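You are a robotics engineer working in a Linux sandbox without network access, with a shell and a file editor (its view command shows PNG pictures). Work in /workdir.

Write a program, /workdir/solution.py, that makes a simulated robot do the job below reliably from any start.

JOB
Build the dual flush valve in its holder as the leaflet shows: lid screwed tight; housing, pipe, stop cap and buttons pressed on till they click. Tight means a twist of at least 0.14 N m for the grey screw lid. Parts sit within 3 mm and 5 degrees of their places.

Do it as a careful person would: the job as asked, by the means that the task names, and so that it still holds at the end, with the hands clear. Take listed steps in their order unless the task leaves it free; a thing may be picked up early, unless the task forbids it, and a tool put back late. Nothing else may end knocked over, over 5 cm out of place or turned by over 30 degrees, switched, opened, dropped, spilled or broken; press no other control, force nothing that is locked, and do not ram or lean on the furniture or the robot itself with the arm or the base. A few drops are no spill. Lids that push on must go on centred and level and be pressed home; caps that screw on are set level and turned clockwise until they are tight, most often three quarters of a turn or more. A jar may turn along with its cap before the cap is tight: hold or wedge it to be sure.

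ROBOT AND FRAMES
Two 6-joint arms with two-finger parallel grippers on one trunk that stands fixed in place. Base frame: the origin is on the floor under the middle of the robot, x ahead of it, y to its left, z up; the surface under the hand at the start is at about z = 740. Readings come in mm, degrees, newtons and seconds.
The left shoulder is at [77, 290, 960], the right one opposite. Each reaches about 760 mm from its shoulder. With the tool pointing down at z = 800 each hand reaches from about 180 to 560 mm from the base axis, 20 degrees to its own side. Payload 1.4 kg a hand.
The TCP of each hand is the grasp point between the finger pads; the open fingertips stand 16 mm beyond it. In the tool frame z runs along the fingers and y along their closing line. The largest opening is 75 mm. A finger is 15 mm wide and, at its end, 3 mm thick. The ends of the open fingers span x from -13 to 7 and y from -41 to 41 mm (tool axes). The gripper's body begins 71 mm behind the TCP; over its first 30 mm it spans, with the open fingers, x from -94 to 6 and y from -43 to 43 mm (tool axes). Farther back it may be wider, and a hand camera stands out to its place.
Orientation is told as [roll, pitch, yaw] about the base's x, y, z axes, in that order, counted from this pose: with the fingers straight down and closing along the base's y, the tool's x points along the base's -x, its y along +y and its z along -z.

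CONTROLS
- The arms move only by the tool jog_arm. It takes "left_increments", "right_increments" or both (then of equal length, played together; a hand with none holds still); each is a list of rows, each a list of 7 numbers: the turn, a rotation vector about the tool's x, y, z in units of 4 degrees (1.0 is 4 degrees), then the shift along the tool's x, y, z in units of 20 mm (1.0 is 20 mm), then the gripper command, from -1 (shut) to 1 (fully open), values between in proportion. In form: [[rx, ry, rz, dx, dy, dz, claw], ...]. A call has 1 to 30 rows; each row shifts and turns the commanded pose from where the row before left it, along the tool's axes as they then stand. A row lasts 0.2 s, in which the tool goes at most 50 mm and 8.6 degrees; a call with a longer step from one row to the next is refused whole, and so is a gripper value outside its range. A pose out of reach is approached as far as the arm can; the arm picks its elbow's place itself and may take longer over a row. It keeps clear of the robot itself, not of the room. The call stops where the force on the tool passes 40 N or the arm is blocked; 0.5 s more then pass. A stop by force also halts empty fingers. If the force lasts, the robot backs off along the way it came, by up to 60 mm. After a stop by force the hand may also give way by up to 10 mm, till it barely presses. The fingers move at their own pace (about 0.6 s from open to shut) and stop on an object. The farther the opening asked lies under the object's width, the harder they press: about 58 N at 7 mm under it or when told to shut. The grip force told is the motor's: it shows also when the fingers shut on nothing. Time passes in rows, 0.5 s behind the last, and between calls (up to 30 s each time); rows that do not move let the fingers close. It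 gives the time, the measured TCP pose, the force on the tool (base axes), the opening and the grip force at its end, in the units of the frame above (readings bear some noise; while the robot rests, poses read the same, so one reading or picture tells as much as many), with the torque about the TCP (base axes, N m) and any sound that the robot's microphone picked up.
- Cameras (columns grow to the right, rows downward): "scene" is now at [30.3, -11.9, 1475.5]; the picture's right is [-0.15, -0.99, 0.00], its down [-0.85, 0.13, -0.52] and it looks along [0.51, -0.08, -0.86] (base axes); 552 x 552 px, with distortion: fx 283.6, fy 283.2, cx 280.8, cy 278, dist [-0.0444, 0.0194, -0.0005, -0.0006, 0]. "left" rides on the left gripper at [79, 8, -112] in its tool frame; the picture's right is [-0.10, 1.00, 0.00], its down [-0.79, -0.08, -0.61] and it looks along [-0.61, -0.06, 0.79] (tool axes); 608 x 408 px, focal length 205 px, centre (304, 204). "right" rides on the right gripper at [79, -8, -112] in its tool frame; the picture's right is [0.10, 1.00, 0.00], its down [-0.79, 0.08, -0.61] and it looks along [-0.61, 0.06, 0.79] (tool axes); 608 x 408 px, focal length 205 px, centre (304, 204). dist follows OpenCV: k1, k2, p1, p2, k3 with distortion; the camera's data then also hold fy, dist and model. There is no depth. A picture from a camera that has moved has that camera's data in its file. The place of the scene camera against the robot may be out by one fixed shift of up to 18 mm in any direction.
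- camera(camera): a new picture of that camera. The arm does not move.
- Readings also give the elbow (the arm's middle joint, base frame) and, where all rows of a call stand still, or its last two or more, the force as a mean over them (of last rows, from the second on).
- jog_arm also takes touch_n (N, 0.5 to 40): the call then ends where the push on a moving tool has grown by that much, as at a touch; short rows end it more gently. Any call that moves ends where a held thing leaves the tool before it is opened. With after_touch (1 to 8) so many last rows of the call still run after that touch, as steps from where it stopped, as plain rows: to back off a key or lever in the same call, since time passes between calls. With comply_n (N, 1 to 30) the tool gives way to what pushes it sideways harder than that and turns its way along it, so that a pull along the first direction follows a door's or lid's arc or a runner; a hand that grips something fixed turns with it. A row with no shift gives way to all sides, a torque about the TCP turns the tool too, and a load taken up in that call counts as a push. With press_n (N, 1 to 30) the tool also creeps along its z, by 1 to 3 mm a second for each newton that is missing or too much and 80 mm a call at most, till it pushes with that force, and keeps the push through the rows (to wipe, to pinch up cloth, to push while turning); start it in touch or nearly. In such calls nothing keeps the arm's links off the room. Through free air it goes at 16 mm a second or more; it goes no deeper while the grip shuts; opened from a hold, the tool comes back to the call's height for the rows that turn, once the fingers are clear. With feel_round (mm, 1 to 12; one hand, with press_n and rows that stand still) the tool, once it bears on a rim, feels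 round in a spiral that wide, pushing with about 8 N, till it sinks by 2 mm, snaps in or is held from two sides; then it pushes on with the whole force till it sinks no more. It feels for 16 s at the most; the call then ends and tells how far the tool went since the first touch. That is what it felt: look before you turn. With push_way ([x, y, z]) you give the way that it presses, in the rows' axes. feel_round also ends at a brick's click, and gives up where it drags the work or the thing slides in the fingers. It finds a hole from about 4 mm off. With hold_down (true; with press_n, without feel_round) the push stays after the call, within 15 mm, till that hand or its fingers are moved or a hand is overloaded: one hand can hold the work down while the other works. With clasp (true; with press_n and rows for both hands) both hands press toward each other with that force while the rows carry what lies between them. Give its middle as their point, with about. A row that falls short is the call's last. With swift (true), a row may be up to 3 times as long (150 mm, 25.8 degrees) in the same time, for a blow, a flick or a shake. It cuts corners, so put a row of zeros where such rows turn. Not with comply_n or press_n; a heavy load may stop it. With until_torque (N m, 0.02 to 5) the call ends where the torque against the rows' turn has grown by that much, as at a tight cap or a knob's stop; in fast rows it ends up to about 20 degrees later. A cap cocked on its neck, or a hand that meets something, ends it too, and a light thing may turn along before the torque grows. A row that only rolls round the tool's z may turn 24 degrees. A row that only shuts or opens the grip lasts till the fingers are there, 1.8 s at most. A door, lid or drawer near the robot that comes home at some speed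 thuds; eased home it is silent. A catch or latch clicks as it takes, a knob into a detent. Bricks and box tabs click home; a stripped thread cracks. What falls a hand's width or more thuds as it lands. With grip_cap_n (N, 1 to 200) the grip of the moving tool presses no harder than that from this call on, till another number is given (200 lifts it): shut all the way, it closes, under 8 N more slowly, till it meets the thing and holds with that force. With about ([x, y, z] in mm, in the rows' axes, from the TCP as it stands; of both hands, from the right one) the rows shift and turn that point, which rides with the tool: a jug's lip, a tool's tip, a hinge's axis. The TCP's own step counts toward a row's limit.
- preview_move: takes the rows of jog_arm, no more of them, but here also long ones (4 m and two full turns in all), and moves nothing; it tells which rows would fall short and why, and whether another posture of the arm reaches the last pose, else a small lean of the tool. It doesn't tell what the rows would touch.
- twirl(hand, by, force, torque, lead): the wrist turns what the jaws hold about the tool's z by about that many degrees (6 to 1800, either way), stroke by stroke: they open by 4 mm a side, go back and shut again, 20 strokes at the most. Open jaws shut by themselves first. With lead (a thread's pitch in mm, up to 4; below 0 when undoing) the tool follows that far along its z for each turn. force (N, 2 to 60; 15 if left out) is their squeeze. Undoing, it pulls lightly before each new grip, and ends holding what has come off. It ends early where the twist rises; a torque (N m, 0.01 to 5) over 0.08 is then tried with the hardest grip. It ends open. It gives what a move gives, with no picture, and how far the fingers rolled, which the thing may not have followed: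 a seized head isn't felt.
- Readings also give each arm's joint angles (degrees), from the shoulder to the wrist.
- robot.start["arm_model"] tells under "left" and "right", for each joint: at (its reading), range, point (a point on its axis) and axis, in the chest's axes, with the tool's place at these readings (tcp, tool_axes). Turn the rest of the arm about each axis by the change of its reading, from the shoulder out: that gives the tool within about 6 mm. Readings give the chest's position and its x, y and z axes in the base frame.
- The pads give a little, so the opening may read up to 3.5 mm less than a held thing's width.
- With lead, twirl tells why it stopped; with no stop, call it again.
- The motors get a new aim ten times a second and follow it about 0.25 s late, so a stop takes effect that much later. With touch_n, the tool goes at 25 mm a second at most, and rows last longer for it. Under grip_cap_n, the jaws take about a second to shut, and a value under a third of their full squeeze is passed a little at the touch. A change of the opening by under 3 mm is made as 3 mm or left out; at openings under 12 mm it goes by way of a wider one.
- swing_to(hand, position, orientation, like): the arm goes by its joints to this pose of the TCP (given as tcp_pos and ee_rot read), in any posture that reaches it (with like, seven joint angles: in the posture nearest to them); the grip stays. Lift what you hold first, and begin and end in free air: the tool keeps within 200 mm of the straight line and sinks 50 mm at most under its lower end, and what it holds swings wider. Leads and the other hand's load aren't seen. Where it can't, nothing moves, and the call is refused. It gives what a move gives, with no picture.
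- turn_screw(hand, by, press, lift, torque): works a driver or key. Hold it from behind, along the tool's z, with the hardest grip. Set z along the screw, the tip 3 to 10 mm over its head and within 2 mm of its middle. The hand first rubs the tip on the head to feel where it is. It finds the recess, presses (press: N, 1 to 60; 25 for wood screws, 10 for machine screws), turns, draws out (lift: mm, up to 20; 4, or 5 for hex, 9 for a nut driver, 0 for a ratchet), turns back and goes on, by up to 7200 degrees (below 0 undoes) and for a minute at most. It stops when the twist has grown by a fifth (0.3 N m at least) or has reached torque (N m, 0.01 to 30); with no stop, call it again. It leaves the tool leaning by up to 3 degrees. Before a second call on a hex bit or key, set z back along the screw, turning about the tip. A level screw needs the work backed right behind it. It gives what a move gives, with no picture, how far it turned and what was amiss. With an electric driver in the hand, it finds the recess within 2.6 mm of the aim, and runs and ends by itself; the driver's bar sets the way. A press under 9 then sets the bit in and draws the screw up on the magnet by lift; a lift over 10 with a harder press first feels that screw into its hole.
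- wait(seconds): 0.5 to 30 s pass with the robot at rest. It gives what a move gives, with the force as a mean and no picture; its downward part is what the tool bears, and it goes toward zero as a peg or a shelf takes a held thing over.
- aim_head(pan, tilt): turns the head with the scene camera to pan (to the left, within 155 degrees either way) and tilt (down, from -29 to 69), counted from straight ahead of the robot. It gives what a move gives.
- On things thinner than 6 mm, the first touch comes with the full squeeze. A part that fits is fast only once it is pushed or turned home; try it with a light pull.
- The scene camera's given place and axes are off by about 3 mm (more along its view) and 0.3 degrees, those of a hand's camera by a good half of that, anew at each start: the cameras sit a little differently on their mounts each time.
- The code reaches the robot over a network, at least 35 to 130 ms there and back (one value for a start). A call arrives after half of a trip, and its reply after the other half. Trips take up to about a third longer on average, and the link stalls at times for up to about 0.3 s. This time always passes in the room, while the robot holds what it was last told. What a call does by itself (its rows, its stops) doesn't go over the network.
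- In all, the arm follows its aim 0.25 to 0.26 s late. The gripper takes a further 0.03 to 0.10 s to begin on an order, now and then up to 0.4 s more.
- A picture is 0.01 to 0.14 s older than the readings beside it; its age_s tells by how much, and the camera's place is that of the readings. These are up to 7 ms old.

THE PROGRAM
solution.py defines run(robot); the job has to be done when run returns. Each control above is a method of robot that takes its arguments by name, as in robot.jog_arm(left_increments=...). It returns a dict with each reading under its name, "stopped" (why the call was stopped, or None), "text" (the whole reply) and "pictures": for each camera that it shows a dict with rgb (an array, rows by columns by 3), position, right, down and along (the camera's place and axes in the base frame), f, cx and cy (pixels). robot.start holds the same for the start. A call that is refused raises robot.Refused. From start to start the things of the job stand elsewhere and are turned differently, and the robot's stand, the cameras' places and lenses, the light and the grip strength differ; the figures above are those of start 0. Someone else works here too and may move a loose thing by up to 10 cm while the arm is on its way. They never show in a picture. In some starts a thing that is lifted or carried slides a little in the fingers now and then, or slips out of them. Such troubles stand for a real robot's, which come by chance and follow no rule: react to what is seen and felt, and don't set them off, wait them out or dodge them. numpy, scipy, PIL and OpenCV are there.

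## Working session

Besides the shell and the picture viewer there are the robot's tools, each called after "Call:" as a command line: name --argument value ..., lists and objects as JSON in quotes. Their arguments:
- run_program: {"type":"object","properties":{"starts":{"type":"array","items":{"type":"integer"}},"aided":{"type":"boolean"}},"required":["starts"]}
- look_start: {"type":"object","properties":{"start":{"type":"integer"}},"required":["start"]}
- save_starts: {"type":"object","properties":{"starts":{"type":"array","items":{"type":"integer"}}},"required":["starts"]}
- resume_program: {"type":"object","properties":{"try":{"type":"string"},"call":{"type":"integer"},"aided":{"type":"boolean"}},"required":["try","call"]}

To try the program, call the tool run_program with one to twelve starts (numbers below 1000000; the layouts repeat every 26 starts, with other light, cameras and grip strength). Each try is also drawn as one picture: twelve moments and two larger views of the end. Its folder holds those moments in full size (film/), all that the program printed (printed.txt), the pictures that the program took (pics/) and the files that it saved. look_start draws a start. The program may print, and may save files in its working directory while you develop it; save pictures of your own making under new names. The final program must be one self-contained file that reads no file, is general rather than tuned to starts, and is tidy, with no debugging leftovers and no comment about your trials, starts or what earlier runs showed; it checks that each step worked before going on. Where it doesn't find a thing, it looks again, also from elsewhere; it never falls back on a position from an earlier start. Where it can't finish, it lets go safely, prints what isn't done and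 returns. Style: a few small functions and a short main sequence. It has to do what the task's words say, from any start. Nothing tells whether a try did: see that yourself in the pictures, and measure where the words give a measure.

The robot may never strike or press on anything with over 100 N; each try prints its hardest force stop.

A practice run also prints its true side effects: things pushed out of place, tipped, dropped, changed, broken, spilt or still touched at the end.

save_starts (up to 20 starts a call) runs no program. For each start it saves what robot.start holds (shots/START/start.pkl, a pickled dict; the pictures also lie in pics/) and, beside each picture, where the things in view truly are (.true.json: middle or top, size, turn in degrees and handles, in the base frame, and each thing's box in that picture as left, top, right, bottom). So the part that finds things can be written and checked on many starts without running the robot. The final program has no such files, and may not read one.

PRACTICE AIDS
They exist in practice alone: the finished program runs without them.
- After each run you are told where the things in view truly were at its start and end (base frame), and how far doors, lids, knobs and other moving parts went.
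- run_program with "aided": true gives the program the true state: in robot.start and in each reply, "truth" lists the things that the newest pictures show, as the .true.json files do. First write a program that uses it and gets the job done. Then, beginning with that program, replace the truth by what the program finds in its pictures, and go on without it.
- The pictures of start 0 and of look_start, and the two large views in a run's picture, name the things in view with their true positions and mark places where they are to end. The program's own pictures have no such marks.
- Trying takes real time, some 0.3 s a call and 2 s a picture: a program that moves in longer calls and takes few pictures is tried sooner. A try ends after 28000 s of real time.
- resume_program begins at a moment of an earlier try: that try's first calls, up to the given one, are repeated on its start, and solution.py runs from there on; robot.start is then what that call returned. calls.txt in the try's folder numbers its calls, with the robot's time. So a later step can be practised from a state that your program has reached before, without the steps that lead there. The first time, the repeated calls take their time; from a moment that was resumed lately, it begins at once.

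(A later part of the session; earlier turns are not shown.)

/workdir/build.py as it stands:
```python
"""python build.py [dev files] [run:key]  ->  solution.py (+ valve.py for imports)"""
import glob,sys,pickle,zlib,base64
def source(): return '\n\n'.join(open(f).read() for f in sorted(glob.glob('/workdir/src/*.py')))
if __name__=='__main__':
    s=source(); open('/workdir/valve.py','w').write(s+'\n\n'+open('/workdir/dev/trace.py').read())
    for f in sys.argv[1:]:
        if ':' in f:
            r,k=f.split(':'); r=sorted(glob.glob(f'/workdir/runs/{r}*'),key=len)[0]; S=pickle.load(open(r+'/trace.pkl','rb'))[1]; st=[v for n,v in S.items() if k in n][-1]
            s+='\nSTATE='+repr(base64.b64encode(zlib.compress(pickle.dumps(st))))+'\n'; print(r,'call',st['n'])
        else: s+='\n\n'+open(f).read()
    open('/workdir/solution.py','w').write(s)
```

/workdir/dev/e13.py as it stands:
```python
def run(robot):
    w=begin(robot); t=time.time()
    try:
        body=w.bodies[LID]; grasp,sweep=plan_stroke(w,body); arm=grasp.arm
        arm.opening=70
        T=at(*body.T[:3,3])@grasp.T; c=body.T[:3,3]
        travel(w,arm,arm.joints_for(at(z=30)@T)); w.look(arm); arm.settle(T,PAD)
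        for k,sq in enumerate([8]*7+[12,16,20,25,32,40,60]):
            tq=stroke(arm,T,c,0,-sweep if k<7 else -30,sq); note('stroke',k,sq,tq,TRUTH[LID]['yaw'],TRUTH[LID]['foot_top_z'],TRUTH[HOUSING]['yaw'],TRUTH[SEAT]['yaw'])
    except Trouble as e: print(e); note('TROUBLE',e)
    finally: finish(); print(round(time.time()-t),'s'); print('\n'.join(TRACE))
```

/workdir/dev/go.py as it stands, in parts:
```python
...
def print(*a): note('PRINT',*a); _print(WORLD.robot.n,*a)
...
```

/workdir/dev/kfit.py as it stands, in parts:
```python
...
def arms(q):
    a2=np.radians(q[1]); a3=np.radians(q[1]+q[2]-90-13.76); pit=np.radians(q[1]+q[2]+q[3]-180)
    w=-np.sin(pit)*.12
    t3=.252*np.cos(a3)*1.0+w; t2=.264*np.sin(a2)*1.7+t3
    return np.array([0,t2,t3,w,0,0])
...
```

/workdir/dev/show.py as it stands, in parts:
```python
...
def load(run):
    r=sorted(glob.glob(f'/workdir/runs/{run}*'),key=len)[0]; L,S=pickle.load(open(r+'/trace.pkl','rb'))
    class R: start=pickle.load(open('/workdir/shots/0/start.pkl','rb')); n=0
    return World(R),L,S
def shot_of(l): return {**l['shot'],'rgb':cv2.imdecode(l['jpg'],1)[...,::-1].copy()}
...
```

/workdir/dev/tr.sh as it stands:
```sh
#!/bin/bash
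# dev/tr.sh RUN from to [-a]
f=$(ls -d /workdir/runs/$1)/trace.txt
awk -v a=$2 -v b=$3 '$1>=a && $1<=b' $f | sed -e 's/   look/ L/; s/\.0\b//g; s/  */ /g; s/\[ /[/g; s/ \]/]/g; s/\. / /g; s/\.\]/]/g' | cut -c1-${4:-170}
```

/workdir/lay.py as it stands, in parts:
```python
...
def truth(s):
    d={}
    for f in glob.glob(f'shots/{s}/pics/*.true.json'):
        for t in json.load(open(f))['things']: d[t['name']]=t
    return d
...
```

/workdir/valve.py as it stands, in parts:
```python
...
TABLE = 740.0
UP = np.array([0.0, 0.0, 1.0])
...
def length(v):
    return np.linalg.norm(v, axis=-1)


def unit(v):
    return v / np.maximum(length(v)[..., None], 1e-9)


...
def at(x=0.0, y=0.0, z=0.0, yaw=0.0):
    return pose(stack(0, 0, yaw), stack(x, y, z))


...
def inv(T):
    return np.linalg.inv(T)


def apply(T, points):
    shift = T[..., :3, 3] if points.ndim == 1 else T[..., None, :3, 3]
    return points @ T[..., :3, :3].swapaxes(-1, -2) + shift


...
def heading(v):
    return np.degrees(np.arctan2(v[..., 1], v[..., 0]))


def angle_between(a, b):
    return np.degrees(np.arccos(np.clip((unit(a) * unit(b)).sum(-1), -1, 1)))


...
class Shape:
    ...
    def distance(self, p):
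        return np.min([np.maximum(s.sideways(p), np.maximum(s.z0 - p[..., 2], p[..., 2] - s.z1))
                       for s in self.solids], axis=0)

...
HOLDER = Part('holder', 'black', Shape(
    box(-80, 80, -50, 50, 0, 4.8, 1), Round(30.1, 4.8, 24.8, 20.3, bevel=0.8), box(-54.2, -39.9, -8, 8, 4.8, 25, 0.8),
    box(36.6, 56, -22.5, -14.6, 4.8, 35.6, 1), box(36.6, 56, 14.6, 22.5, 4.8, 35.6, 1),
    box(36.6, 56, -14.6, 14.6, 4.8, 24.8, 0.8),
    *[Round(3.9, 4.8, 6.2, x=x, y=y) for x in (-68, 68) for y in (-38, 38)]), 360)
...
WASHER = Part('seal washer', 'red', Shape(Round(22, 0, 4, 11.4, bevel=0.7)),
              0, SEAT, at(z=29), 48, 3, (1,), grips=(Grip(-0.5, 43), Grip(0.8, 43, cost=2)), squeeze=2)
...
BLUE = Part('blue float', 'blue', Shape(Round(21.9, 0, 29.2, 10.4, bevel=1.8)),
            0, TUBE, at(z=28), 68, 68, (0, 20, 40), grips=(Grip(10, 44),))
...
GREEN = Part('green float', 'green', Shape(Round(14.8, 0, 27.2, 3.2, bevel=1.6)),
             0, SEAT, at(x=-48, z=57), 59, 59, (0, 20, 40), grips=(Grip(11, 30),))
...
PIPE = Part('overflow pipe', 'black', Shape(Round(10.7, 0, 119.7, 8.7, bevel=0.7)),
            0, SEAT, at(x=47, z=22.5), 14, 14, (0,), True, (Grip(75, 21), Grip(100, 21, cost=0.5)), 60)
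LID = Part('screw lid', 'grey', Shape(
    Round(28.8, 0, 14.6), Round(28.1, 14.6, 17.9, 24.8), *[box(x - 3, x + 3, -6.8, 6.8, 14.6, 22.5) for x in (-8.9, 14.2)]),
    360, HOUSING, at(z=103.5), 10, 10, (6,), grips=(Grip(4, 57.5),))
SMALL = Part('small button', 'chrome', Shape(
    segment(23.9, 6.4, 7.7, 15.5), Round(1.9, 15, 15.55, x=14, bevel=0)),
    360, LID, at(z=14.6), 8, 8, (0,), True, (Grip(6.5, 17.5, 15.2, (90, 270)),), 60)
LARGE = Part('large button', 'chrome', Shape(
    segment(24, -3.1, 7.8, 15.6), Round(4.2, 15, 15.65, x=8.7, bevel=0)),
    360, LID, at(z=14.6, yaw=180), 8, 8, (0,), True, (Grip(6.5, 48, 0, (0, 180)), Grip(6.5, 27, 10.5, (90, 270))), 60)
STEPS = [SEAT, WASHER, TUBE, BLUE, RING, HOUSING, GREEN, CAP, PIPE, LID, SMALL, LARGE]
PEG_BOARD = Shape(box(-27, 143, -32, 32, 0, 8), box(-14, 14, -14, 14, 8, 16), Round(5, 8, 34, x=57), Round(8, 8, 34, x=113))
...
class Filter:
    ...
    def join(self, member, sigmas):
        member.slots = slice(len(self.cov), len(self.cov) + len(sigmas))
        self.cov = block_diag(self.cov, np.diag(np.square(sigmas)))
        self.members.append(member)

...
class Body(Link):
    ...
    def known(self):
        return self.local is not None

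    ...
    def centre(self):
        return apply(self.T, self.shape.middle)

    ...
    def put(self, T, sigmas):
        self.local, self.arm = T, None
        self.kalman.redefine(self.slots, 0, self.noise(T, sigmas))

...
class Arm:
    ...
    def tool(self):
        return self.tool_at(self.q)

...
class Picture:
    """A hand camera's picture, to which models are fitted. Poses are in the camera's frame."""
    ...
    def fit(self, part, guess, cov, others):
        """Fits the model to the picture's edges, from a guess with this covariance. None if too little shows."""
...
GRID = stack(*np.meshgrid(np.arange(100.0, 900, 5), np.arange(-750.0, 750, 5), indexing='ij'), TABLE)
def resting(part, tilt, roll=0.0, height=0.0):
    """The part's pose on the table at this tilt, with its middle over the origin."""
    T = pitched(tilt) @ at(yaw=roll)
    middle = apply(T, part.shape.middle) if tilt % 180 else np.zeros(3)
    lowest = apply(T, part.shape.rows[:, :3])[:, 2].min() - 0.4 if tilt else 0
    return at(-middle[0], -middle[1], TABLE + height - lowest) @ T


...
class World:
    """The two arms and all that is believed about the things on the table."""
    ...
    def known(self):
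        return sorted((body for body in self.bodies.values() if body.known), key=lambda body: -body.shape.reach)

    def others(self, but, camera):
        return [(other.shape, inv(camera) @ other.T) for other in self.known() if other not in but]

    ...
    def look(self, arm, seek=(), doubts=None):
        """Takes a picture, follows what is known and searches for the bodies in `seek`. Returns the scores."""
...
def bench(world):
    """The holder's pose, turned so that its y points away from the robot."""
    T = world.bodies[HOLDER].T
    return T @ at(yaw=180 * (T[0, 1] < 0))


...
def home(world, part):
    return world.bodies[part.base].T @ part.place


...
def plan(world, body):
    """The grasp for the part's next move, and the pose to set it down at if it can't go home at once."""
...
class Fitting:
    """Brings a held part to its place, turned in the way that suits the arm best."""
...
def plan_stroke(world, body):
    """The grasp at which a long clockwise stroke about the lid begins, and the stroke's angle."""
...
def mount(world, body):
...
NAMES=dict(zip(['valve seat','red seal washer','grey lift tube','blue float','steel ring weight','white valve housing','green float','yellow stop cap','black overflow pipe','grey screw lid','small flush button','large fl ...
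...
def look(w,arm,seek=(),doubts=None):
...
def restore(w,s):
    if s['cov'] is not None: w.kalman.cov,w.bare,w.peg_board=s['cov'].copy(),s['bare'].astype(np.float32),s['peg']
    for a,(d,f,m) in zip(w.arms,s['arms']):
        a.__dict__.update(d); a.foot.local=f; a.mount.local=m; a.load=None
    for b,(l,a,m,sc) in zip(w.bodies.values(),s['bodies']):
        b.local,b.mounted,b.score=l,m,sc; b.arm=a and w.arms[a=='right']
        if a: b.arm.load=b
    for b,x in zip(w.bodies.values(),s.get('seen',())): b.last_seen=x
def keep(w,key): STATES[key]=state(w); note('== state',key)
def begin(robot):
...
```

```bash
cd /workdir && dev/tr.sh 022_start15 310 381 140 | grep -v "said"; for r in 1 5 13 15; do echo "-- $r"; grep -E " (land|wiggle) |== state" runs/022_start$r/trace.txt | sed -e 's/^[0-9]* p[0-9]* *//; s/  */ /g; s/\[ /[/; s/ \]/]/; s/== state /\n/; s/land /l/; s/wiggle /w/' | tr '\n' ' ' | cut -c1-700; echo; done
```

```text
310 p106 L stop cap 0.73 base 0.78 gap 25 off [-0.2 0.1 -0.4] err [-8.9 2.7 -0.8] true [456, -105, 862] 0 -6.00
310 p106 == state overflow pipe
310 p106 plan overflow pipe right tilt 10 [0 0 107] False
312 p107 L overflow pipe 0.88 base 0.88 gap 37 err [-9.3 2.2 0.4] true [285, -384, 808] 0 -135.00
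314 p108 L overflow pipe 0.96 base 0.81 gap 37 err [-9.3 2.2 0.4] true [285, -384, 808] 0 -135.00
318 p109 L overflow pipe 0.98 base 0.84 gap 37 err [-9.3 2.2 0.4] true [285, -384, 808] 0 -135.00
321 p110 L overflow pipe 0.95 base 0.87 gap 21 err [-7.4 2.1 -0.7] true [283, -383, 845] 1 -135.00
323 p111 L overflow pipe 0.91 base 0.95 gap 21 off [-2.2 -0.6 35.2] err [-8.1 4.6 -2.5] true [386, -175, 869] 1 -105.00
325 p111 settle [0.4 -0.2 21.2] x2
326 p112 L overflow pipe 0.81 base 0.99 gap 21 off [0.9 -1 20.3] err [-7.9 4.3 -3.4] true [389, -175, 855] 1 -105.00
330 p112 settle [-0.9 -0.2 17.2] x4
331 p113 L overflow pipe 0.89 base 0.94 gap 21 off [-0.8 0.1 16.8] err [-7.4 4.7 -3.8] true [387, -174, 852] 1 -105.00
332 p113 land [-1.6 0 9.7]
333 p114 L overflow pipe 0.82 base 0.98 gap 21 off [-1.6 0.2 9.6] err [-7.1 4.7 -3.9] true [386, -174, 845] 1 -105.00
334 p114 slide [-1.9 0.6 8.7]
335 p114 wiggle [-0.9 -0.3 8.1]
337 p114 press [-0.4 0.1 9.4] False
339 p114 press [-0.3 0.7 9.4] False
341 p114 press [0.4 0.6 9.2] False
341 p114 PRINT Trying again: the overflow pipe does not click.
343 p114 slide [-1.9 -1.6 36.1]
345 p115 L overflow pipe 0.99 base 0.79 gap 21 err [-6.5 3.7 -3.6] true [295, -23, 838] 0 -120.00
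351 p115 plan overflow pipe right tilt 10 [0 0 107] False
353 p116 L overflow pipe 0.80 base 0.79 gap 37 err [-9 2.7 -0.3] true [303, -19, 800] 0 -120.00
356 p117 L overflow pipe 0.85 base 0.80 gap 37 err [-9 2.7 -0.3] true [303, -19, 800] 0 -120.00
358 p118 L overflow pipe 0.91 base 0.79 gap 37 err [-8.9 2.8 -0.4] true [303, -19, 800] 0 -120.00
361 p119 L overflow pipe 0.98 base 0.81 gap 21 err [-8 3 -0.3] true [300, -21, 834] 0 -120.00
363 p120 L overflow pipe 0.90 base 0.95 gap 21 off [-3.5 1 35.4] err [-7.4 4.3 -2.7] true [385, -173, 870] 1 -105.00
364 p120 settle [-0.8 -1.5 19.8] x1
365 p121 L overflow pipe 0.82 base 0.92 gap 21 off [-0.9 -1.1 19.3] err [-7.2 4 -2.8] true [387, -175, 854] 1 -105.00
370 p121 settle [-0.3 0.1 19.1] x5
371 p122 L overflow pipe 0.87 base 0.98 gap 21 off [-0.1 0.1 18.6] err [-6.9 4.9 -3.5] true [387, -175, 854] 0 -105.00
372 p122 land [0.6 1 7.7]
373 p123 L overflow pipe 0.82 base 0.98 gap 21 off [0.8 1.2 7.8] err [-7.3 4.9 -3.2] true [388, -174, 843] 1 -105.00
374 p123 slide [1.2 1.3 -0.3]
376 p123 press [1.3 2.2 -2.8] True
379 p124 L overflow pipe 0.89 base 1.02 gap 30 off [-0.1 0.5 -1.8] err [-9.2 3.2 -0.9] true [389, -173, 831] 0 -105.00
381 p125 L overflow pipe 0.85 base 1.01 gap 30 off [0.1 0.7 -2.1] err [-9 3.2 -1.2] true [389, -173, 831] 0 -105.00
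381 p125 == state screw lid
381 p125 plan screw lid left tilt 32 [0 0 12.6] [310 0]
-- 1
 valve seat l[-0.8 1. 9.7]  seal washer l[-0.3 -0.4 -0.8] 

-- 5
 valve seat l[-0. 0.5 13.1] w[-0.7 -1.1 -0.8]  seal washer l[-0.1 -1.1 -0.3]  lift tube l[0.3 0.3 39.1]  blue float l[-0.7 0.9 59.3]  ring weight l[1.4 -0. 36.] w[-7.8 -2.8 27.8]  housing 

-- 13
 valve seat l[0. -0.2 13.5]  seal washer l[3.5 2.1 3.] w[1.8 -2.3 3.6] l[4.2 2.5 2.9] w[2.7 -1.6 3.9] l[3.3 3. 3.4] w[1.8 -0.1 3.2] 

-- 15
 valve seat l[1.2 -0. 10.4]  seal washer l[1.5 1.2 -0.2]  lift tube l[0.2 -0.4 38.6]  blue float l[0.7 0.3 62.3]  ring weight l[-1.9 1.1 35.3] w[-3.5 -0.8 32.6]  housing l[-0.9 -0.5 1.5]  green float l[0.4 0.8 53.3] w[1.6 0.4 -1.3]  stop cap l[0.3 -0. 4.9]  overflow pipe l[-1.6 0. 9.7] w[-0.9 -0.3 8.1] l[0.6 1. 7.7]  screw lid l[1.2 2.2 10.2] w[-0.4 2.8 10.5] l[1. 0.2 5.6]  small button l[1.7 -1.7 9.4] w[1.3 -1.9 9.] l[-2.1 -2.8 10.] w[-2. -2.9 10.2] l[0.5 -1.6 9.8] w[-0.2 -1.6 10.1] l[1.5 -1.1 6.6] w[-2.3 1.2 5.5] l[-1.7 -2.4 6.8] w[-0.9 -0.5 5.8] l[-0.6 -3.7 6.5] w[2.6 5.2 3.7] w[5.8 4.3 1.8] l[-0.8 1. 6.7] w[1.4 2. 6.9] l[-0.9 2. 7.1] w[2.8 6.1 3.9] w[6. 6.3 2.2] l[0.3 0.6 9.3] w[-0.2 0.2
```

```bash
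cd /workdir && python build.py && cat > dev/bias.py <<'EOF'
"""along-ray bias of free fits, per part: python dev/bias.py RUN..."""
import sys; sys.path.insert(0,'/workdir'); sys.path.insert(0,'/workdir/dev')
from show import *
import collections
res=collections.defaultdict(lambda: collections.defaultdict(list))
for run in sys.argv[1:]:
    w,L,S=load(run); pre={}
    for i,l in enumerate(L):
        if not l['body']: continue
        restore(w,l['state']); a=w.arms[l['arm']=='right']; b=[b for b in w.bodies.values() if b.part.name==l['body']][0]
        if not b.known: continue
        cam=a.tool@a.mount.local
        if not b.arm and not b.mounted: pre[b]=inv(a.tool)@b.T; kind='table'
        elif b.arm:
            kind='held'
            if b not in pre: continue
            T=b.local.copy(); m=apply(T,b.shape.middle); m0=apply(pre[b],b.shape.middle); T[[0,2],3]+=(m0-m)[[0,2]]; b.local=T
        else: kind='mounted'
        T=inv(cam)@b.T; c=apply(T,b.shape.middle)
        if length(c)>190: continue
        pic=Picture(shot_of(l),a); ray=np.r_[0,0,0,unit(c)@T[:3,:3]]
        cov=np.diag(np.square([1,1,1,1,1,1]))+36*np.outer(ray,ray)
        f=pic.fit(b.part,T,cov,w.others([b],cam))
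        if f and f.score>.5: res[b.part.name,kind][run].append((apply(f.T,b.shape.middle)-c)@unit(c))
for (n,k),d in sorted(res.items()):
    print(f'{n:14s}{k:8s}',' '.join(f'{r[-2:]}:{np.mean(v):5.1f}±{np.std(v):.1f}({len(v)})' for r,v in d.items()))
EOF
time python dev/bias.py 022_start1 022_start5 022_start13 022_start15 020_start0 021_start0
```

```text
blue float    held     t5: -0.2±0.3(5) 15: -0.0±0.2(5)
blue float    mounted  t5:  1.3±0.0(1) 15:  1.1±0.0(1)
blue float    table    t5:  0.4±0.4(3) 15:  0.1±0.3(3)
green float   held     15:  1.1±0.3(5)
green float   table    15:  1.1±0.2(3)
housing       held     15: -0.6±0.4(6)
housing       mounted  15: -1.6±0.0(1)
housing       table    15: -0.6±0.3(3)
large button  held     t0:  1.5±1.2(6)
large button  mounted  t0: -2.2±0.8(2)
large button  table    t0: -0.3±1.0(3)
lift tube     held     t5: -0.7±0.5(5) 15:  0.0±0.1(5)
lift tube     mounted  t5:  0.4±0.0(1) 15:  0.7±0.0(1)
lift tube     table    t5:  0.3±0.2(3) 15: -0.2±0.0(3)
overflow pipe held     15:  3.6±0.6(11)
overflow pipe mounted  15:  2.9±0.0(1)
overflow pipe table    15:  2.2±0.4(2)
ring weight   held     t5:  1.4±0.7(5) 15:  1.1±0.8(5)
ring weight   mounted  t5:  1.0±0.0(1) 15:  1.2±0.0(1)
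ring weight   table    t5: -0.4±0.3(3) 15: -0.1±0.4(3)
screw lid     held     15: -0.6±0.9(10)
screw lid     mounted  15:  0.5±0.6(4) t0:  0.1±0.4(7) t0: -0.1±0.0(1)
screw lid     table    15:  0.3±1.1(6)
seal washer   held     t1:  3.9±2.5(6) t5:  0.7±1.8(6) 13:  0.5±0.6(12) 15:  4.3±2.2(6)
seal washer   mounted  t1: -2.5±0.0(1) t5: -0.6±0.0(1) 15:  0.4±0.0(1)
seal washer   table    t1:  0.2±0.2(3) t5: -1.3±0.2(3) 13:  0.9±0.5(3) 15:  0.8±0.5(6)
small button  held     15: -1.6±2.4(57) t0: -1.6±1.5(8)
small button  mounted  t0: -2.0±0.9(2)
small button  table    15:  0.4±4.3(15) t0: -0.8±1.3(6)
stop cap      held     15: -0.3±0.5(5)
stop cap      mounted  15: -0.2±1.0(2)
stop cap      table    15: -0.5±0.9(3)
valve seat    held     t1: -2.5±0.3(5) t5: -1.0±0.3(7) 13: -0.3±0.1(5) 15: -1.5±0.1(5)
valve seat    mounted  t1: -0.1±0.1(2) t5: -0.2±0.2(2) 13: -0.1±0.1(2) 15: -0.2±0.1(2)
valve seat    table    t1: -0.5±0.0(3) t5: -0.2±0.2(6) 13: -0.5±0.1(3) 15: -1.3±0.8(5)
real	0m42.427s
user	0m41.536s
sys	0m1.664s
```

```bash
cd /workdir && for r in 019 020 021; do echo "-- $r"; grep -E "button|land|wiggle|press|slide" runs/${r}_start0/trace.txt | grep -v "gap 3[0-9] err" | sed -e 's/   look/ L/; s/\.0\b//g; s/  */ /g; s/\[ /[/g; s/ \]/]/g; s/\. / /g; s/\.\]/]/g' | cut -c1-130 | tail -32; done 2>/dev/null | tail -60
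```

```text
-- 019
322 p7 land [0.9 -1.2 4.8]
324 p8 wiggle [1.9 -0.8 1.3]
325 p8 slide [1.4 -0.5 1.6]
328 p8 press [1.9 -1.2 2.3] False
-- 020
422 p13 L small button 0.80 base None gap 34.90 err [-7 3.3 3.8] true [259, -18, 748] 0 -178.00
424 p14 L small button 0.80 base None gap 34.90 err [-6.8 3.4 3.9] true [259, -18, 748] 0 -178.00
427 p15 L small button 0.79 base None gap 34.90 err [-6.7 3.4 4] true [259, -18, 748] 0 -178.00
430 p16 L small button 0.72 base None gap 16.60 err [-6.4 2.8 4.3] true [261, -15, 788] 1 -178.00
432 p17 L small button 0.67 base 0.76 gap 16.60 off [-1.9 -0.2 26.7] err [-7.3 0.7 4.8] true [438, -37, 923] 1 120.00
435 p18 L small button 0.68 base 0.76 gap 16.60 off [0.1 0 14.5] err [-6.9 1.1 4.7] true [440, -37, 911] 1 120.00
439 p19 L small button 0.73 base 0.79 gap 16.60 off [0.5 0.1 11.3] err [-7.5 1.2 4.4] true [441, -37, 908] 1 121.00
440 p19 land [2.1 1.6 8.3]
441 p20 L small button 0.76 base 0.70 gap 16.60 off [1.7 1.3 8.2] err [-7.5 0.4 4.5] true [442, -35, 905] 1 121.00
442 p20 wiggle [-2.5 -1.1 2.3]
443 p20 slide [-0.6 -0.6 2.4]
444 p20 wiggle [-1.2 -0.3 1.2]
447 p20 press [-0.3 2.4 2] True
448 p21 L small button 0.81 base 0.56 gap 16.60 off [0.1 0.2 1.7] err [-7.9 -0.6 5] true [441, -35, 898] 1 121.00
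451 p22 L small button 0.86 base 0.71 gap 26.60 off [-0.4 0.2 0.5] err [-6.3 1.4 3.8] true [439, -37, 898] 0 121.00
453 p23 L small button 0.87 base 0.79 gap 26.60 off [-0.3 0.2 0.5] err [-6.5 1.3 3.8] true [439, -37, 898] 0 121.00
453 p23 == state large button
453 p23 plan large button right tilt 3 [0 0 12.8] False
455 p24 L large button 0.80 base 0.55 gap 63.70 err [-6 1.5 4.2] true [359, 47, 748] 0 -158.00
457 p25 L large button 0.80 base None gap 63.70 err [-6 1.5 4.2] true [359, 47, 748] 0 -158.00
459 p26 L large button 0.82 base None gap 63.70 err [-6 1.4 4.2] true [359, 47, 748] 0 -158.00
462 p27 L large button 0.92 base 0.51 gap 47.00 err [-5.5 2 3.7] true [358, 46, 780] 1 -157.00
464 p28 L large button 0.96 base 0.69 gap 47.00 off [1.2 1.2 32.8] err [-6 0.2 2.4] true [453, -57, 931] 2 122.00
466 p29 L large button 0.86 base 0.57 gap 47.00 off [1.6 -1.8 14.4] err [-6.7 0.3 2.3] true [454, -60, 913] 3 121.00
469 p30 L large button 0.80 base 0.57 gap 47.00 off [-1 0.8 12.8] err [-6.3 -0 2.8] true [451, -57, 911] 4 121.00
470 p30 land [0.5 -0.1 2]
471 p31 L large button 0.89 base 0.58 gap 47.00 off [0 -0.3 1.7] err [-6.3 0.9 2.7] true [452, -59, 900] 4 121.00
472 p31 slide [0.1 -0.3 1.3]
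475 p31 press [-0.5 -0.2 -0.5] True
476 p32 L large button 0.90 base 0.64 gap 47.00 off [-0.1 -0.5 -0.1] err [-6.4 -0.4 2.8] true [452, -58, 898] 4 121.00
479 p33 L large button 0.82 base 0.65 gap 57.00 off [-0.4 -0 0.3] err [-6.8 1.2 3.4] true [452, -59, 898] 0 121.00
481 p34 L large button 0.82 base 0.61 gap 57.00 off [-0.5 -0 0.7] err [-6.9 1.3 3.8] true [452, -59, 898] 0 121.00
-- 021
```

```bash
cd /workdir && python dev/show.py 022_start15 146 148 150 152 153 168 173 175 -z -R && cp v/a.png v/b.png
```

```text
(no output)
```

View /workdir/v/b.png

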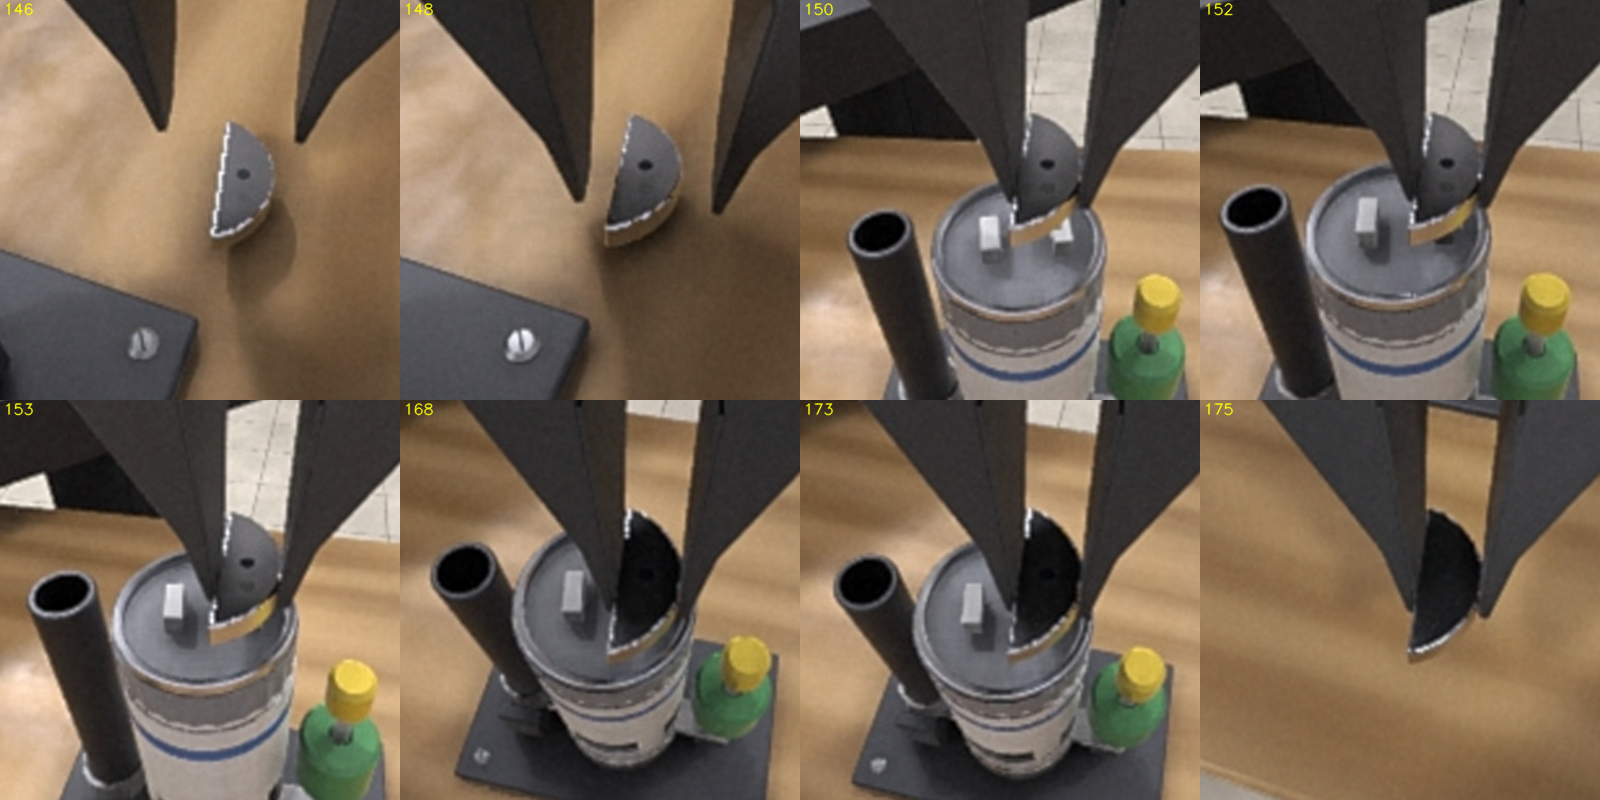

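```bash
cd /workdir && cat lay.py | head -30; cat > dev/holders.py <<'EOF'
import sys; sys.path.insert(0,'/workdir')
from valve import *
out={}
for s in range(26):
    class R:
        start=pickle.load(open(f'/workdir/shots/{s}/start.pkl','rb')); n=0
        @staticmethod
        def camera(camera): R.last=R.start; return R.start
    w=World(R); h=w.bodies[HOLDER]
    for a in w.arms: World.look.__globals__['_look'](w,a,[h])
    out[s]=(*h.T[:2,3].round(),round(heading(h.T[:3,0]))) if h.known else None
    print(s,out[s] and tuple(int(x) for x in out[s]),round(float(h.score),2),end=' | ')
pickle.dump(out,open('/workdir/dev/holders.pkl','wb'))
EOF
time python dev/holders.py
```

```text
import json,glob,pickle,sys
import numpy as np
def truth(s):
    d={}
    for f in glob.glob(f'shots/{s}/pics/*.true.json'):
        for t in json.load(open(f))['things']: d[t['name']]=t
    return d
if __name__=='__main__':
    T={s:truth(s) for s in range(26) if glob.glob(f'shots/{s}/pics/*.true.json')}
    names=sorted({n for d in T.values() for n in d})
    for n in names:
        print(n)
        print('  '+' | '.join(f"{s}:{T[s][n]['centre'][0]:.0f},{T[s][n]['centre'][1]:.0f},{T[s][n]['centre'][2]:.0f} y{T[s][n]['yaw']:.0f} t{T[s][n]['tilt']}" for s in T if n in T[s]))
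        print('  ',{tuple(T[s][n]['size']) for s in T if n in T[s]})
0 (447, -48, -90) 0.87 | 1 (441, -42, -87) 0.84 | 2 (441, -152, -93) 0.8 | 3 (439, 1, -89) 0.82 | 4 (400, 1, -90) 0.81 | 5 (502, -152, -91) 0.73 | 6 (463, -53, -93) 0.85 | 7 (446, 53, -90) 0.85 | 8 (487, -211, -93) 0.71 | 9 (449, -98, -88) 0.81 | 10 (505, 1, -90) 0.82 | 11 (441, -52, -91) 0.82 | 12 None 0.0 | 13 (512, -53, -91) 0.79 | 14 (452, -96, -89) 0.83 | 15 None 0.0 | 16 (476, -83, -87) 0.81 | 17 None 0.0 | 18 (445, -52, -90) 0.88 | 19 None 0.0 | 20 (448, -47, -88) 0.87 | 21 (495, -206, -91) 0.78 | 22 (497, -95, -89) 0.85 | 23 (431, 155, -89) 0.74 | 24 (511, -103, -91) 0.84 | 25 (400, -3, -90) 0.82 | 
real	0m36.761s
user	0m42.061s
sys	0m2.101s
```

```bash
cd /workdir && cat > /tmp/h.py <<'EOF'
import sys,pickle; sys.path.insert(0,'/workdir')
from lay import truth
import numpy as np
H=pickle.load(open('dev/holders.pkl','rb'))
for s in range(26):
    T=truth(s); l=T.get('valve leaflet'); p=T.get('peg board')
    print(s,H[s] and [int(x) for x in H[s]],'leaf',l and (l['centre'][:2],l['yaw']),'housing',(T['white valve housing']['centre'][:2],T['white valve housing']['yaw']) if 'white valve housing' in T else None, [n for n in T if n not in ('valve seat','red seal washer','grey lift tube','blue float','steel ring weight','white valve housing','green float','yellow stop cap','black overflow pipe','grey screw lid','small flush button','large flush button','valve leaflet','peg board')], len(T))
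EOF
python /tmp/h.py
```

```text
0 [447, -48, -90] leaf None housing ([398.0, 234.0], 95.0) [] 13
1 [441, -42, -87] leaf None housing ([578.0, 27.0], -18.0) [] 13
2 [441, -152, -93] leaf None housing ([475.0, 63.0], -87.0) [] 13
3 [439, 1, -89] leaf None housing ([448.0, 420.0], 24.0) [] 13
4 [400, 1, -90] leaf None housing ([649.0, 245.0], -141.0) [] 13
5 [502, -152, -91] leaf None housing ([524.0, 211.0], -13.0) [] 13
6 [463, -53, -93] leaf None housing ([465.0, 201.0], -179.0) [] 13
7 [446, 53, -90] leaf None housing ([362.0, 342.0], 148.0) [] 13
8 [487, -211, -93] leaf None housing ([716.0, -9.0], -54.0) [] 13
9 [449, -98, -88] leaf ([728.0, -52.0], -84.0) housing ([349.0, 182.0], -138.0) [] 14
10 [505, 1, -90] leaf None housing ([359.0, 287.0], -179.0) [] 12
11 [441, -52, -91] leaf None housing ([547.0, 122.0], 8.0) [] 13
12 None leaf None housing ([580.0, 64.0], 8.0) [] 13
13 [512, -53, -91] leaf None housing ([396.0, 187.0], -110.0) [] 12
14 [452, -96, -89] leaf None housing ([507.0, 81.0], 179.0) [] 13
15 None leaf ([659.0, -397.0], -135.0) housing ([476.0, 41.0], 136.0) [] 14
16 [476, -83, -87] leaf None housing ([446.0, 129.0], -31.0) [] 12
17 None leaf ([703.0, -281.0], -135.0) housing ([661.0, -31.0], -133.0) [] 13
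18 [445, -52, -90] leaf None housing ([307.0, 338.0], -121.0) [] 13
19 None leaf None housing ([509.0, 54.0], 151.0) [] 12
20 [448, -47, -88] leaf None housing ([360.0, 235.0], -95.0) [] 13
21 [495, -206, -91] leaf None housing ([503.0, 131.0], -30.0) [] 13
22 [497, -95, -89] leaf None housing ([578.0, 199.0], -155.0) [] 13
23 [431, 155, -89] leaf None housing ([446.0, 479.0], -11.0) [] 13
24 [511, -103, -91] leaf None housing ([581.0, 310.0], -167.0) [] 13
25 [400, -3, -90] leaf None housing ([497.0, 232.0], 128.0) [] 13
```

```bash
cd /workdir && python - <<'EOF'
import cv2,numpy as np
ims=[cv2.imread(f'shots/{s}/pics/000_scene.png')[0:400] for s in (12,17,19)]
cv2.imwrite('v/a.png',np.hstack(ims))
EOF
```

```text
(no output)
```

View /workdir/v/a.png

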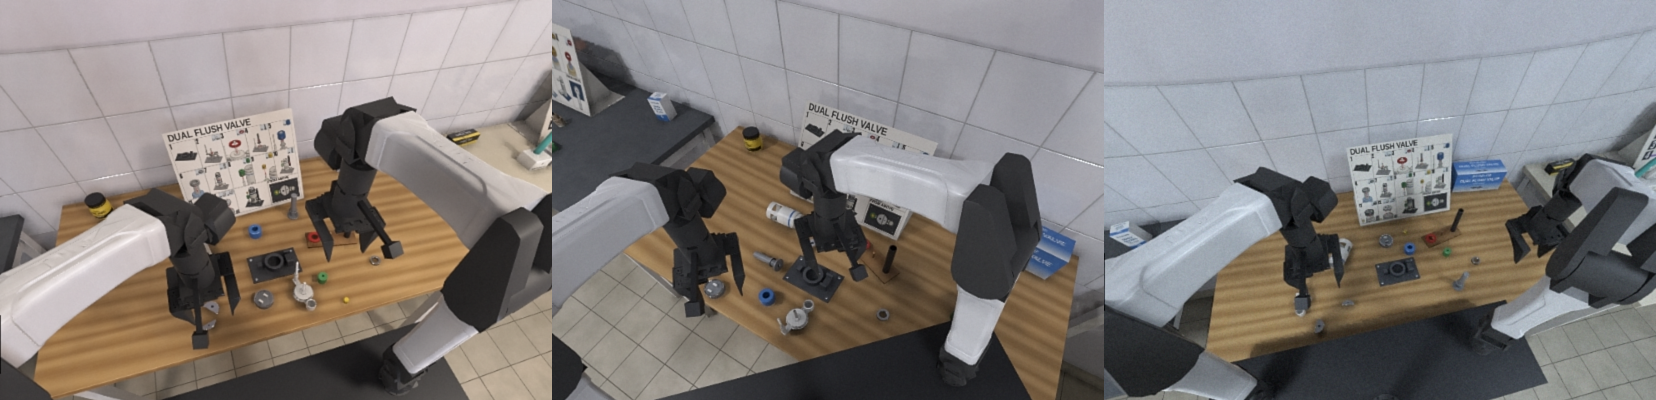

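```bash
cd /workdir && cat > /tmp/h.py <<'EOF'
import pickle,numpy as np
H=pickle.load(open('dev/holders.pkl','rb'))
for s,(u,v),yaw in((12,(274,266),-90),(17,(260,278),-135),(19,(294,270),-90)):
    c=pickle.load(open(f'shots/{s}/start.pkl','rb'))['pictures']['scene']
    d=np.array(c['along'])+(u-c['cx'])/c['f']*np.array(c['right'])+(v-c['cy'])/c['f']*np.array(c['down']); p=np.array(c['position']); p=p+d*(748-p[2])/d[2]
    H[s]=(round(p[0]),round(p[1]),yaw); print(s,H[s])
H[15]=(422,-139,-135)
for s in H: H[s]=(H[s][0],H[s][1],-135 if H[s][2]<-120 else -90)
pickle.dump(H,open('dev/holders.pkl','wb'))
EOF
python /tmp/h.py
cat > dev/plans.py <<'EOF'
"""offline planner test from truth: python dev/plans.py 0 1 2 ..."""
import sys; sys.path.insert(0,'/workdir')
from valve import *
import valve, json
from lay import truth
class R: start=pickle.load(open('/workdir/shots/0/start.pkl','rb')); n=0
HS=pickle.load(open('/workdir/dev/holders.pkl','rb'))
def setup(s):
    H=HS[s]; w=World(R); w.bodies[HOLDER].put(at(*H[:2],740,H[2]),[1]*6); T=truth(s)
    for n,t in T.items():
        if n in NAMES:
            p=NAMES[n]; P=at(*t['centre'][:2],0,t['yaw'])@resting(p,t['tilt'],0,t['foot_top_z'][0]-740 if p in(WASHER,PIPE) else 0)
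            if p.symmetry==360: P=at(*(np.array(t['centre'])-apply(P,p.shape.middle))[:2])@P
            w.bodies[p].put(P,[1]*6)
    if 'peg board' in T and w.bodies[WASHER].known and w.bodies[PIPE].known:
        a,b=w.bodies[WASHER],w.bodies[PIPE]; w.peg_board=apply(at(*a.centre[:2],TABLE,heading(b.centre-a.centre)),PEG_BOARD.cloud)
    loc=apply(inv(bench(w)),GRID); w.bare[(np.abs(loc[...,0])<520)&(loc[...,1]>-215)&(loc[...,1]<215)&(length(GRID[...,:2])<800)]=1
    for b in w.known(): w.bare[b.shape.distance(apply(inv(b.T),GRID+UP*3))<6]=0
    return w
def trial(s):
    w=setup(s); out=[]
    for p in STEPS:
        b=w.bodies[p]; txt=p.name.split()[-1 if p not in(BLUE,GREEN,SMALL,LARGE) else 0][:4]+':'
        try:
            for k in range(5 if b.known else 0):
                g,rest=plan(w,b); tool=b.T@g.T; txt+=f'{g.arm.name[0]}{angle_between(tool[:3,2],-UP):.0f}'
                if rest is None: break
                txt+='>'; b.put(rest,[1]*6)
            if b.known:
                a=g.arm; b.arm,b.local,a.gap=a,inv(g.T),g.width; f=Fitting(w,b); b.arm=None
                tilt=angle_between(g.T[:3,2],-UP); txt+=(f'/{tilt:.0f}' if abs(tilt-angle_between(tool[:3,2],-UP))>3 else '')+(f'^{f.release}' if f.release>p.release[0] else '')
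        except Trouble as e: txt+='FAIL'
        b.put(home(w,p),[1]*6); b.mounted=True
        if p is LID:
            try: g,sw=plan_stroke(w,b); txt+=f'({g.arm.name[0]}{angle_between(g.T[:3,2],-UP):.0f},{sw})'
            except Trouble: txt+='(FAIL)'
        out.append(txt)
    print(s,' '.join(out),flush=True)
if __name__=='__main__':
    for s in sys.argv[1:]: trial(int(s))
EOF
export OMP_NUM_THREADS=1 OPENBLAS_NUM_THREADS=1; time (python dev/plans.py $(seq 0 12) > /tmp/p1.txt & python dev/plans.py $(seq 13 25) > /tmp/p2.txt; wait); cat /tmp/p1.txt /tmp/p2.txt
```

```text
12 (493, -141, -90)
17 (422, -63, -135)
19 (411, -161, -90)
0 seat:l18 wash:r10 tube:r18 blue:r18 weig:r10^10 hous:l42/47 gree:l32 cap:r18 pipe:r18 lid:r18(r10,105) smal:l32 larg:l32
1 seat:l18 wash:r10 tube:r3 blue:r25 weig:r18^10 hous:FAIL gree:l40 cap:r18 pipe:r25 lid:l25(r10,105) smal:l40>r10 larg:l25>l32
2 seat:r32 wash:r10 tube:r10 blue:r10 weig:r18^10 hous:r55/35 gree:r13 cap:r10 pipe:r18 lid:r32(r3,105) smal:r10 larg:r10
3 seat:l18 wash:r32 tube:r18 blue:r18 weig:r18^10 hous:FAIL gree:l32 cap:l25 pipe:r25 lid:l25(l32,90) smal:l18 larg:l40
4 seat:l10 wash:r10 tube:r25 blue:l18 weig:r18^10 hous:FAIL gree:r10^20 cap:r18 pipe:r25 lid:r18(l10,90) smal:l40 larg:r10
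5 seat:l40>r18 wash:r10 tube:r18 blue:r18 weig:r25^10 hous:FAIL gree:r55 cap:r18 pipe:r25 lid:r3(r10,90) smal:r10 larg:r18
6 seat:l25 wash:r47 tube:l25 blue:r18 weig:r25^10 hous:r55/35 gree:l40 cap:r18 pipe:r25 lid:r18(r10,90) smal:r18 larg:l55>l32
7 seat:l10 wash:r47 tube:r25 blue:r25 weig:l18^10 hous:l42/47 gree:l40 cap:l3 pipe:r25 lid:l18(l10,75) smal:l10 larg:r32
8 seat:r10 wash:r48 tube:r32 blue:r32 weig:r10^10 hous:FAIL gree:r3 cap:r25 pipe:r25 lid:l55(r10,75) smal:r10 larg:r3
9 seat:r13 wash:r10 tube:r18 blue:r10 weig:r18^10 hous:l42/47 gree:r3 cap:r10 pipe:r10 lid:r10(r3,90) smal:l10>r10 larg:l25>r10
10 seat:l32 wash:r47 tube:r25 blue:r25 weig:l25^10 hous:l42/50 gree:l55 cap:l25 pipe:r40 lid:l40>l25(l32,60) smal:l32 larg:l32
11 seat:r32 wash:r10 tube:l40 blue:r5 weig:r32^10 hous:FAIL gree:r10^20 cap:r18 pipe:r10 lid:r18(r10,90) smal:l32>r10 larg:l10>l32
12 seat:r10 wash:r47 tube:r40 blue:r32 weig:r18^10 hous:FAIL gree:r10^20 cap:r10 pipe:r25 lid:r18(r10,90) smal:l55 larg:r5
13 seat:l32 wash:r47 tube:r56/42 blue:r25 weig:r32^10 hous:l35/55 gree:l40 cap:r32 pipe:r25 lid:l32(r32,45) smal:l18>r25 larg:
14 seat:r10 wash:r10 tube:r10 blue:r18 weig:r10^10 hous:r55/35 gree:r3 cap:r47 pipe:r25 lid:r10(r10,90) smal:r27>r10 larg:r47>r5
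15 seat:r18 wash:r25 tube:r25 blue:r25 weig:r10^10 hous:r38/55 gree:r3 cap:r10 pipe:r10 lid:l47(r10,90) smal:r18 larg:FAIL
16 seat:l32>r18 wash:r47 tube:r18 blue:r32 weig:r18^10 hous:FAIL gree:r25^40 cap:r18 pipe:r25 lid:r18(r10,90) smal:r25 larg:FAIL
17 seat:r10 wash:r32 tube:FAIL blue:r18 weig:r3^10 hous:r56/35 gree:r10^20 cap: pipe:r10 lid:l25(r10,90) smal:l25 larg:r3>r10
18 seat:l18 wash:r48 tube:r10 blue:r10 weig:r18^10 hous:l42/47 gree:r10^20 cap:r18 pipe:r25 lid:l40>l25(r10,105) smal:l10>l32 larg:l32
19 seat:l32 wash:r10 tube:r10 blue:r10 weig:r10^10 hous:r42/47 gree:r3 cap: pipe:r25 lid:r25(r3,105) smal:r10 larg:r10
20 seat:l18 wash:r10 tube:r25 blue:r18 weig:r18^10 hous:l42/47 gree:l40 cap:r18 pipe:r10 lid:l32(r10,105) smal:l10>r10 larg:l32
21 seat:r18 wash:r47 tube:r25 blue:r18 weig:r10^10 hous:FAIL gree:r3 cap:r10 pipe:r40 lid:r32(r10,75) smal:r5>r10 larg:l40>r3
22 seat:l32 wash:r10 tube:r18 blue:r32 weig:r18^10 hous:r55/35 gree:r25^40 cap:r18 pipe:r25 lid:r18(r32,60) smal:l55 larg:r32
23 seat:l10 wash:l47 tube:l10 blue:l47 weig:l18^10 hous:FAIL gree:l40 cap:l10 pipe:r32 lid:FAIL(l10,75) smal:l10 larg:FAIL
24 seat:l18>r18 wash:r47 tube:r32 blue:r18 weig:r18^10 hous:l55>r25 gree:r25^40 cap:r18 pipe:r25 lid:r40(r25,45) smal:l55 larg:r55
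25 seat:l10 wash:r10 tube:r25 blue:r10 weig:l18^10 hous:l56/35 gree:l32 cap:r18 pipe:r10 lid:l18(r10,90) smal:l10 larg:l25
real	2m32.592s
user	4m44.687s
sys	0m5.593s
```

```bash
cd /workdir && cat > /tmp/h.py <<'EOF'
import sys; sys.path.insert(0,'/workdir/dev')
from plans import *
for s in range(26):
    T=truth(s); o=[]
    for n,t in T.items():
        if n in NAMES:
            c=np.array(t['centre'][:2]); d=[length(c-[60,y]) for y in(300,-300)]; k=int(np.argmin(d))
            if d[k]>560 or (t['tilt']>20 and n!='white valve housing'): o.append(f"{n.split()[0 if 'butt' in n else -1]} {t['centre'][:2]} r{d[k]:.0f} az{heading(c-[60,(300,-300)[k]]):.0f} yaw{t['yaw']:.0f} t{t['tilt']}")
    print(s,HS[s],'; '.join(o))
EOF
python /tmp/h.py
```

```text
0 (np.float64(447.0), np.float64(-48.0), -90) 
1 (np.float64(441.0), np.float64(-42.0), -90) housing [578.0, 27.0] r586 az-28 yaw-18 t90; large [619.0, 263.0] r560 az-4 yaw71 t0
2 (np.float64(441.0), np.float64(-152.0), -90) lid [605.0, -45.0] r602 az25 yaw-50 t0
3 (np.float64(439.0), np.float64(1.0), -90) 
4 (np.float64(400.0), np.float64(1.0), -90) housing [649.0, 245.0] r592 az-5 yaw-141 t90
5 (np.float64(502.0), np.float64(-152.0), -90) seat [627.0, 8.0] r638 az-27 yaw43 t0; weight [642.0, -316.0] r582 az-2 yaw-114 t0; float [711.0, -458.0] r670 az-14 yaw-179 t0
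6 (np.float64(463.0), np.float64(-53.0), -90) large [656.0, 253.0] r598 az-5 yaw-73 t0
7 (np.float64(446.0), np.float64(53.0), -90) 
8 (np.float64(487.0), np.float64(-211.0), -90) tube [635.0, -230.0] r579 az7 yaw51 t0; float [587.0, -18.0] r598 az28 yaw56 t0; housing [716.0, -9.0] r718 az24 yaw-54 t90; cap [641.0, -333.0] r582 az-3 yaw-54 t0
9 (np.float64(449.0), np.float64(-98.0), -90) 
10 (np.float64(505.0), np.float64(1.0), -90) seat [619.0, 201.0] r568 az-10 yaw-142 t0; washer [607.0, -99.0] r583 az20 yaw-62 t0; pipe [659.0, -199.0] r607 az10 yaw-62 t0; lid [642.0, 49.0] r634 az-23 yaw60 t0
11 (np.float64(441.0), np.float64(-52.0), -90) seat [592.0, -54.0] r586 az25 yaw171 t0; tube [635.0, 27.0] r637 az-25 yaw-83 t0
12 (493, -141, -90) tube [689.0, -275.0] r629 az2 yaw-4 t0; float [639.0, -123.0] r605 az17 yaw-57 t0; housing [580.0, 64.0] r571 az-24 yaw8 t90
13 (np.float64(512.0), np.float64(-53.0), -90) seat [601.0, 120.0] r570 az-18 yaw-120 t0; tube [622.0, -73.0] r606 az22 yaw-96 t97; weight [650.0, -261.0] r591 az4 yaw164 t0
14 (np.float64(452.0), np.float64(-96.0), -90) cap [651.0, -228.0] r595 az7 yaw-174 t0; large [591.0, -33.0] r594 az27 yaw-92 t0
15 (422, -139, -135) lid [673.0, 219.0] r618 az-8 yaw-104 t0; large [722.0, -110.0] r689 az16 yaw100 t0
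16 (np.float64(476.0), np.float64(-83.0), -90) seat [610.0, 36.0] r610 az-26 yaw115 t0; float [638.0, -424.0] r591 az-12 yaw-26 t0; large [705.0, 242.0] r648 az-5 yaw119 t0
17 (422, -63, -135) tube [516.0, 56.0] r517 az-28 yaw-46 t96; housing [661.0, -31.0] r658 az24 yaw-133 t90
18 (np.float64(445.0), np.float64(-52.0), -90) washer [614.0, -148.0] r574 az15 yaw-98 t0; lid [618.0, -5.0] r631 az28 yaw41 t0
19 (411, -161, -90) 
20 (np.float64(448.0), np.float64(-47.0), -90) lid [591.0, 37.0] r593 az-26 yaw-104 t0
21 (np.float64(495.0), np.float64(-206.0), -90) washer [642.0, -295.0] r582 az0 yaw-76 t0; pipe [669.0, -404.0] r618 az-10 yaw-76 t0; lid [629.0, -103.0] r602 az19 yaw-136 t0; large [639.0, 74.0] r622 az-21 yaw180 t0
22 (np.float64(497.0), np.float64(-95.0), -90) seat [580.0, 63.0] r571 az-25 yaw-132 t0; float [615.0, -61.0] r604 az23 yaw35 t0; float [651.0, -253.0] r593 az5 yaw-157 t0
23 (np.float64(431.0), np.float64(155.0), -90) float [623.0, -73.0] r607 az22 yaw88 t0; lid [665.0, 379.0] r610 az7 yaw-9 t0; large [715.0, 452.0] r672 az13 yaw178 t0
24 (np.float64(511.0), np.float64(-103.0), -90) tube [632.0, -153.0] r591 az14 yaw-43 t0; large [631.0, -27.0] r633 az26 yaw73 t0
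25 (np.float64(400.0), np.float64(-3.0), -90) 
```

```bash
cd /workdir && grep -h "said" runs/0[12]*/trace.txt | sed -e 's/^[0-9]* p[0-9]* *said //' | sed -e 's/[0-9.-]\+/N/g' | sort | uniq -c | sort -rn | cut -c1-420 | head -20; dev/tr.sh 022_start15 232 248 330
```

```text
      7 ['heard: snap']
      5 ['the right tool went since the first touch: [N, N, N]']
      3 ["right hand out of reach, approached as far as the arm can: row N (row N: the arm can't take that pose from this posture; short by N mm and N degrees)"]
      1 ['the right tool went since the first touch: [N, N, N]', 'stopped in row N (right hand): it sank and bears again, or is held from two sides; the commanded pose is now the measured one']
      1 ['stopped in row N (right hand): the held thing left the tool; the commanded pose is now the measured one']
      1 ["right hand out of reach, approached as far as the arm can: row N (row N: the arm would meet the robot's body; short by N mm and N degrees)", 'heard: snap']
232 p81 settle [-0.2 -1.2 12.6] x1
233 p82 L housing 0.69 base None gap 57 off [-0.4 -1.3 12.4] err [-10.4 1.2 -0.2] true [423, -139, 840] 0 -135.00
237 p82 settle [0.8 0.4 12.5] x4
238 p83 L housing 0.71 base None gap 57 off [0.6 0.3 12.3] err [-10.7 2.1 0.7] true [424, -138, 839] 0 -135.00
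239 p83 land [-0.9 -0.5 1.5]
240 p84 L housing 0.67 base None gap 57 off [-0.4 -0.4 1.9] err [-10.5 1.8 0.2] true [423, -139, 829] 0 -135.00
241 p84 slide [0.1 -1.3 1.7]
242 p84 said ["right hand out of reach, approached as far as the arm can: row 11 (row 11: the arm would meet the robot's body; short by 12 mm and 2 degrees)", 'heard: snap']
243 p84 press [2.2 -1.5 3.7] True
246 p85 L housing 0.72 base None gap 67 off [-0.1 -0.5 0.8] err [-9 2.2 0.2] true [422, -139, 828] 0 -135.00
248 p86 L housing None base None gap 67 off [-0.1 -0.5 0.8] err [-9 2.2 0.2] true [422, -139, 828] 0 -135.00
248 p86 == state green float
248 p86 plan green float right tilt 3 [0 0 17.3] False
```

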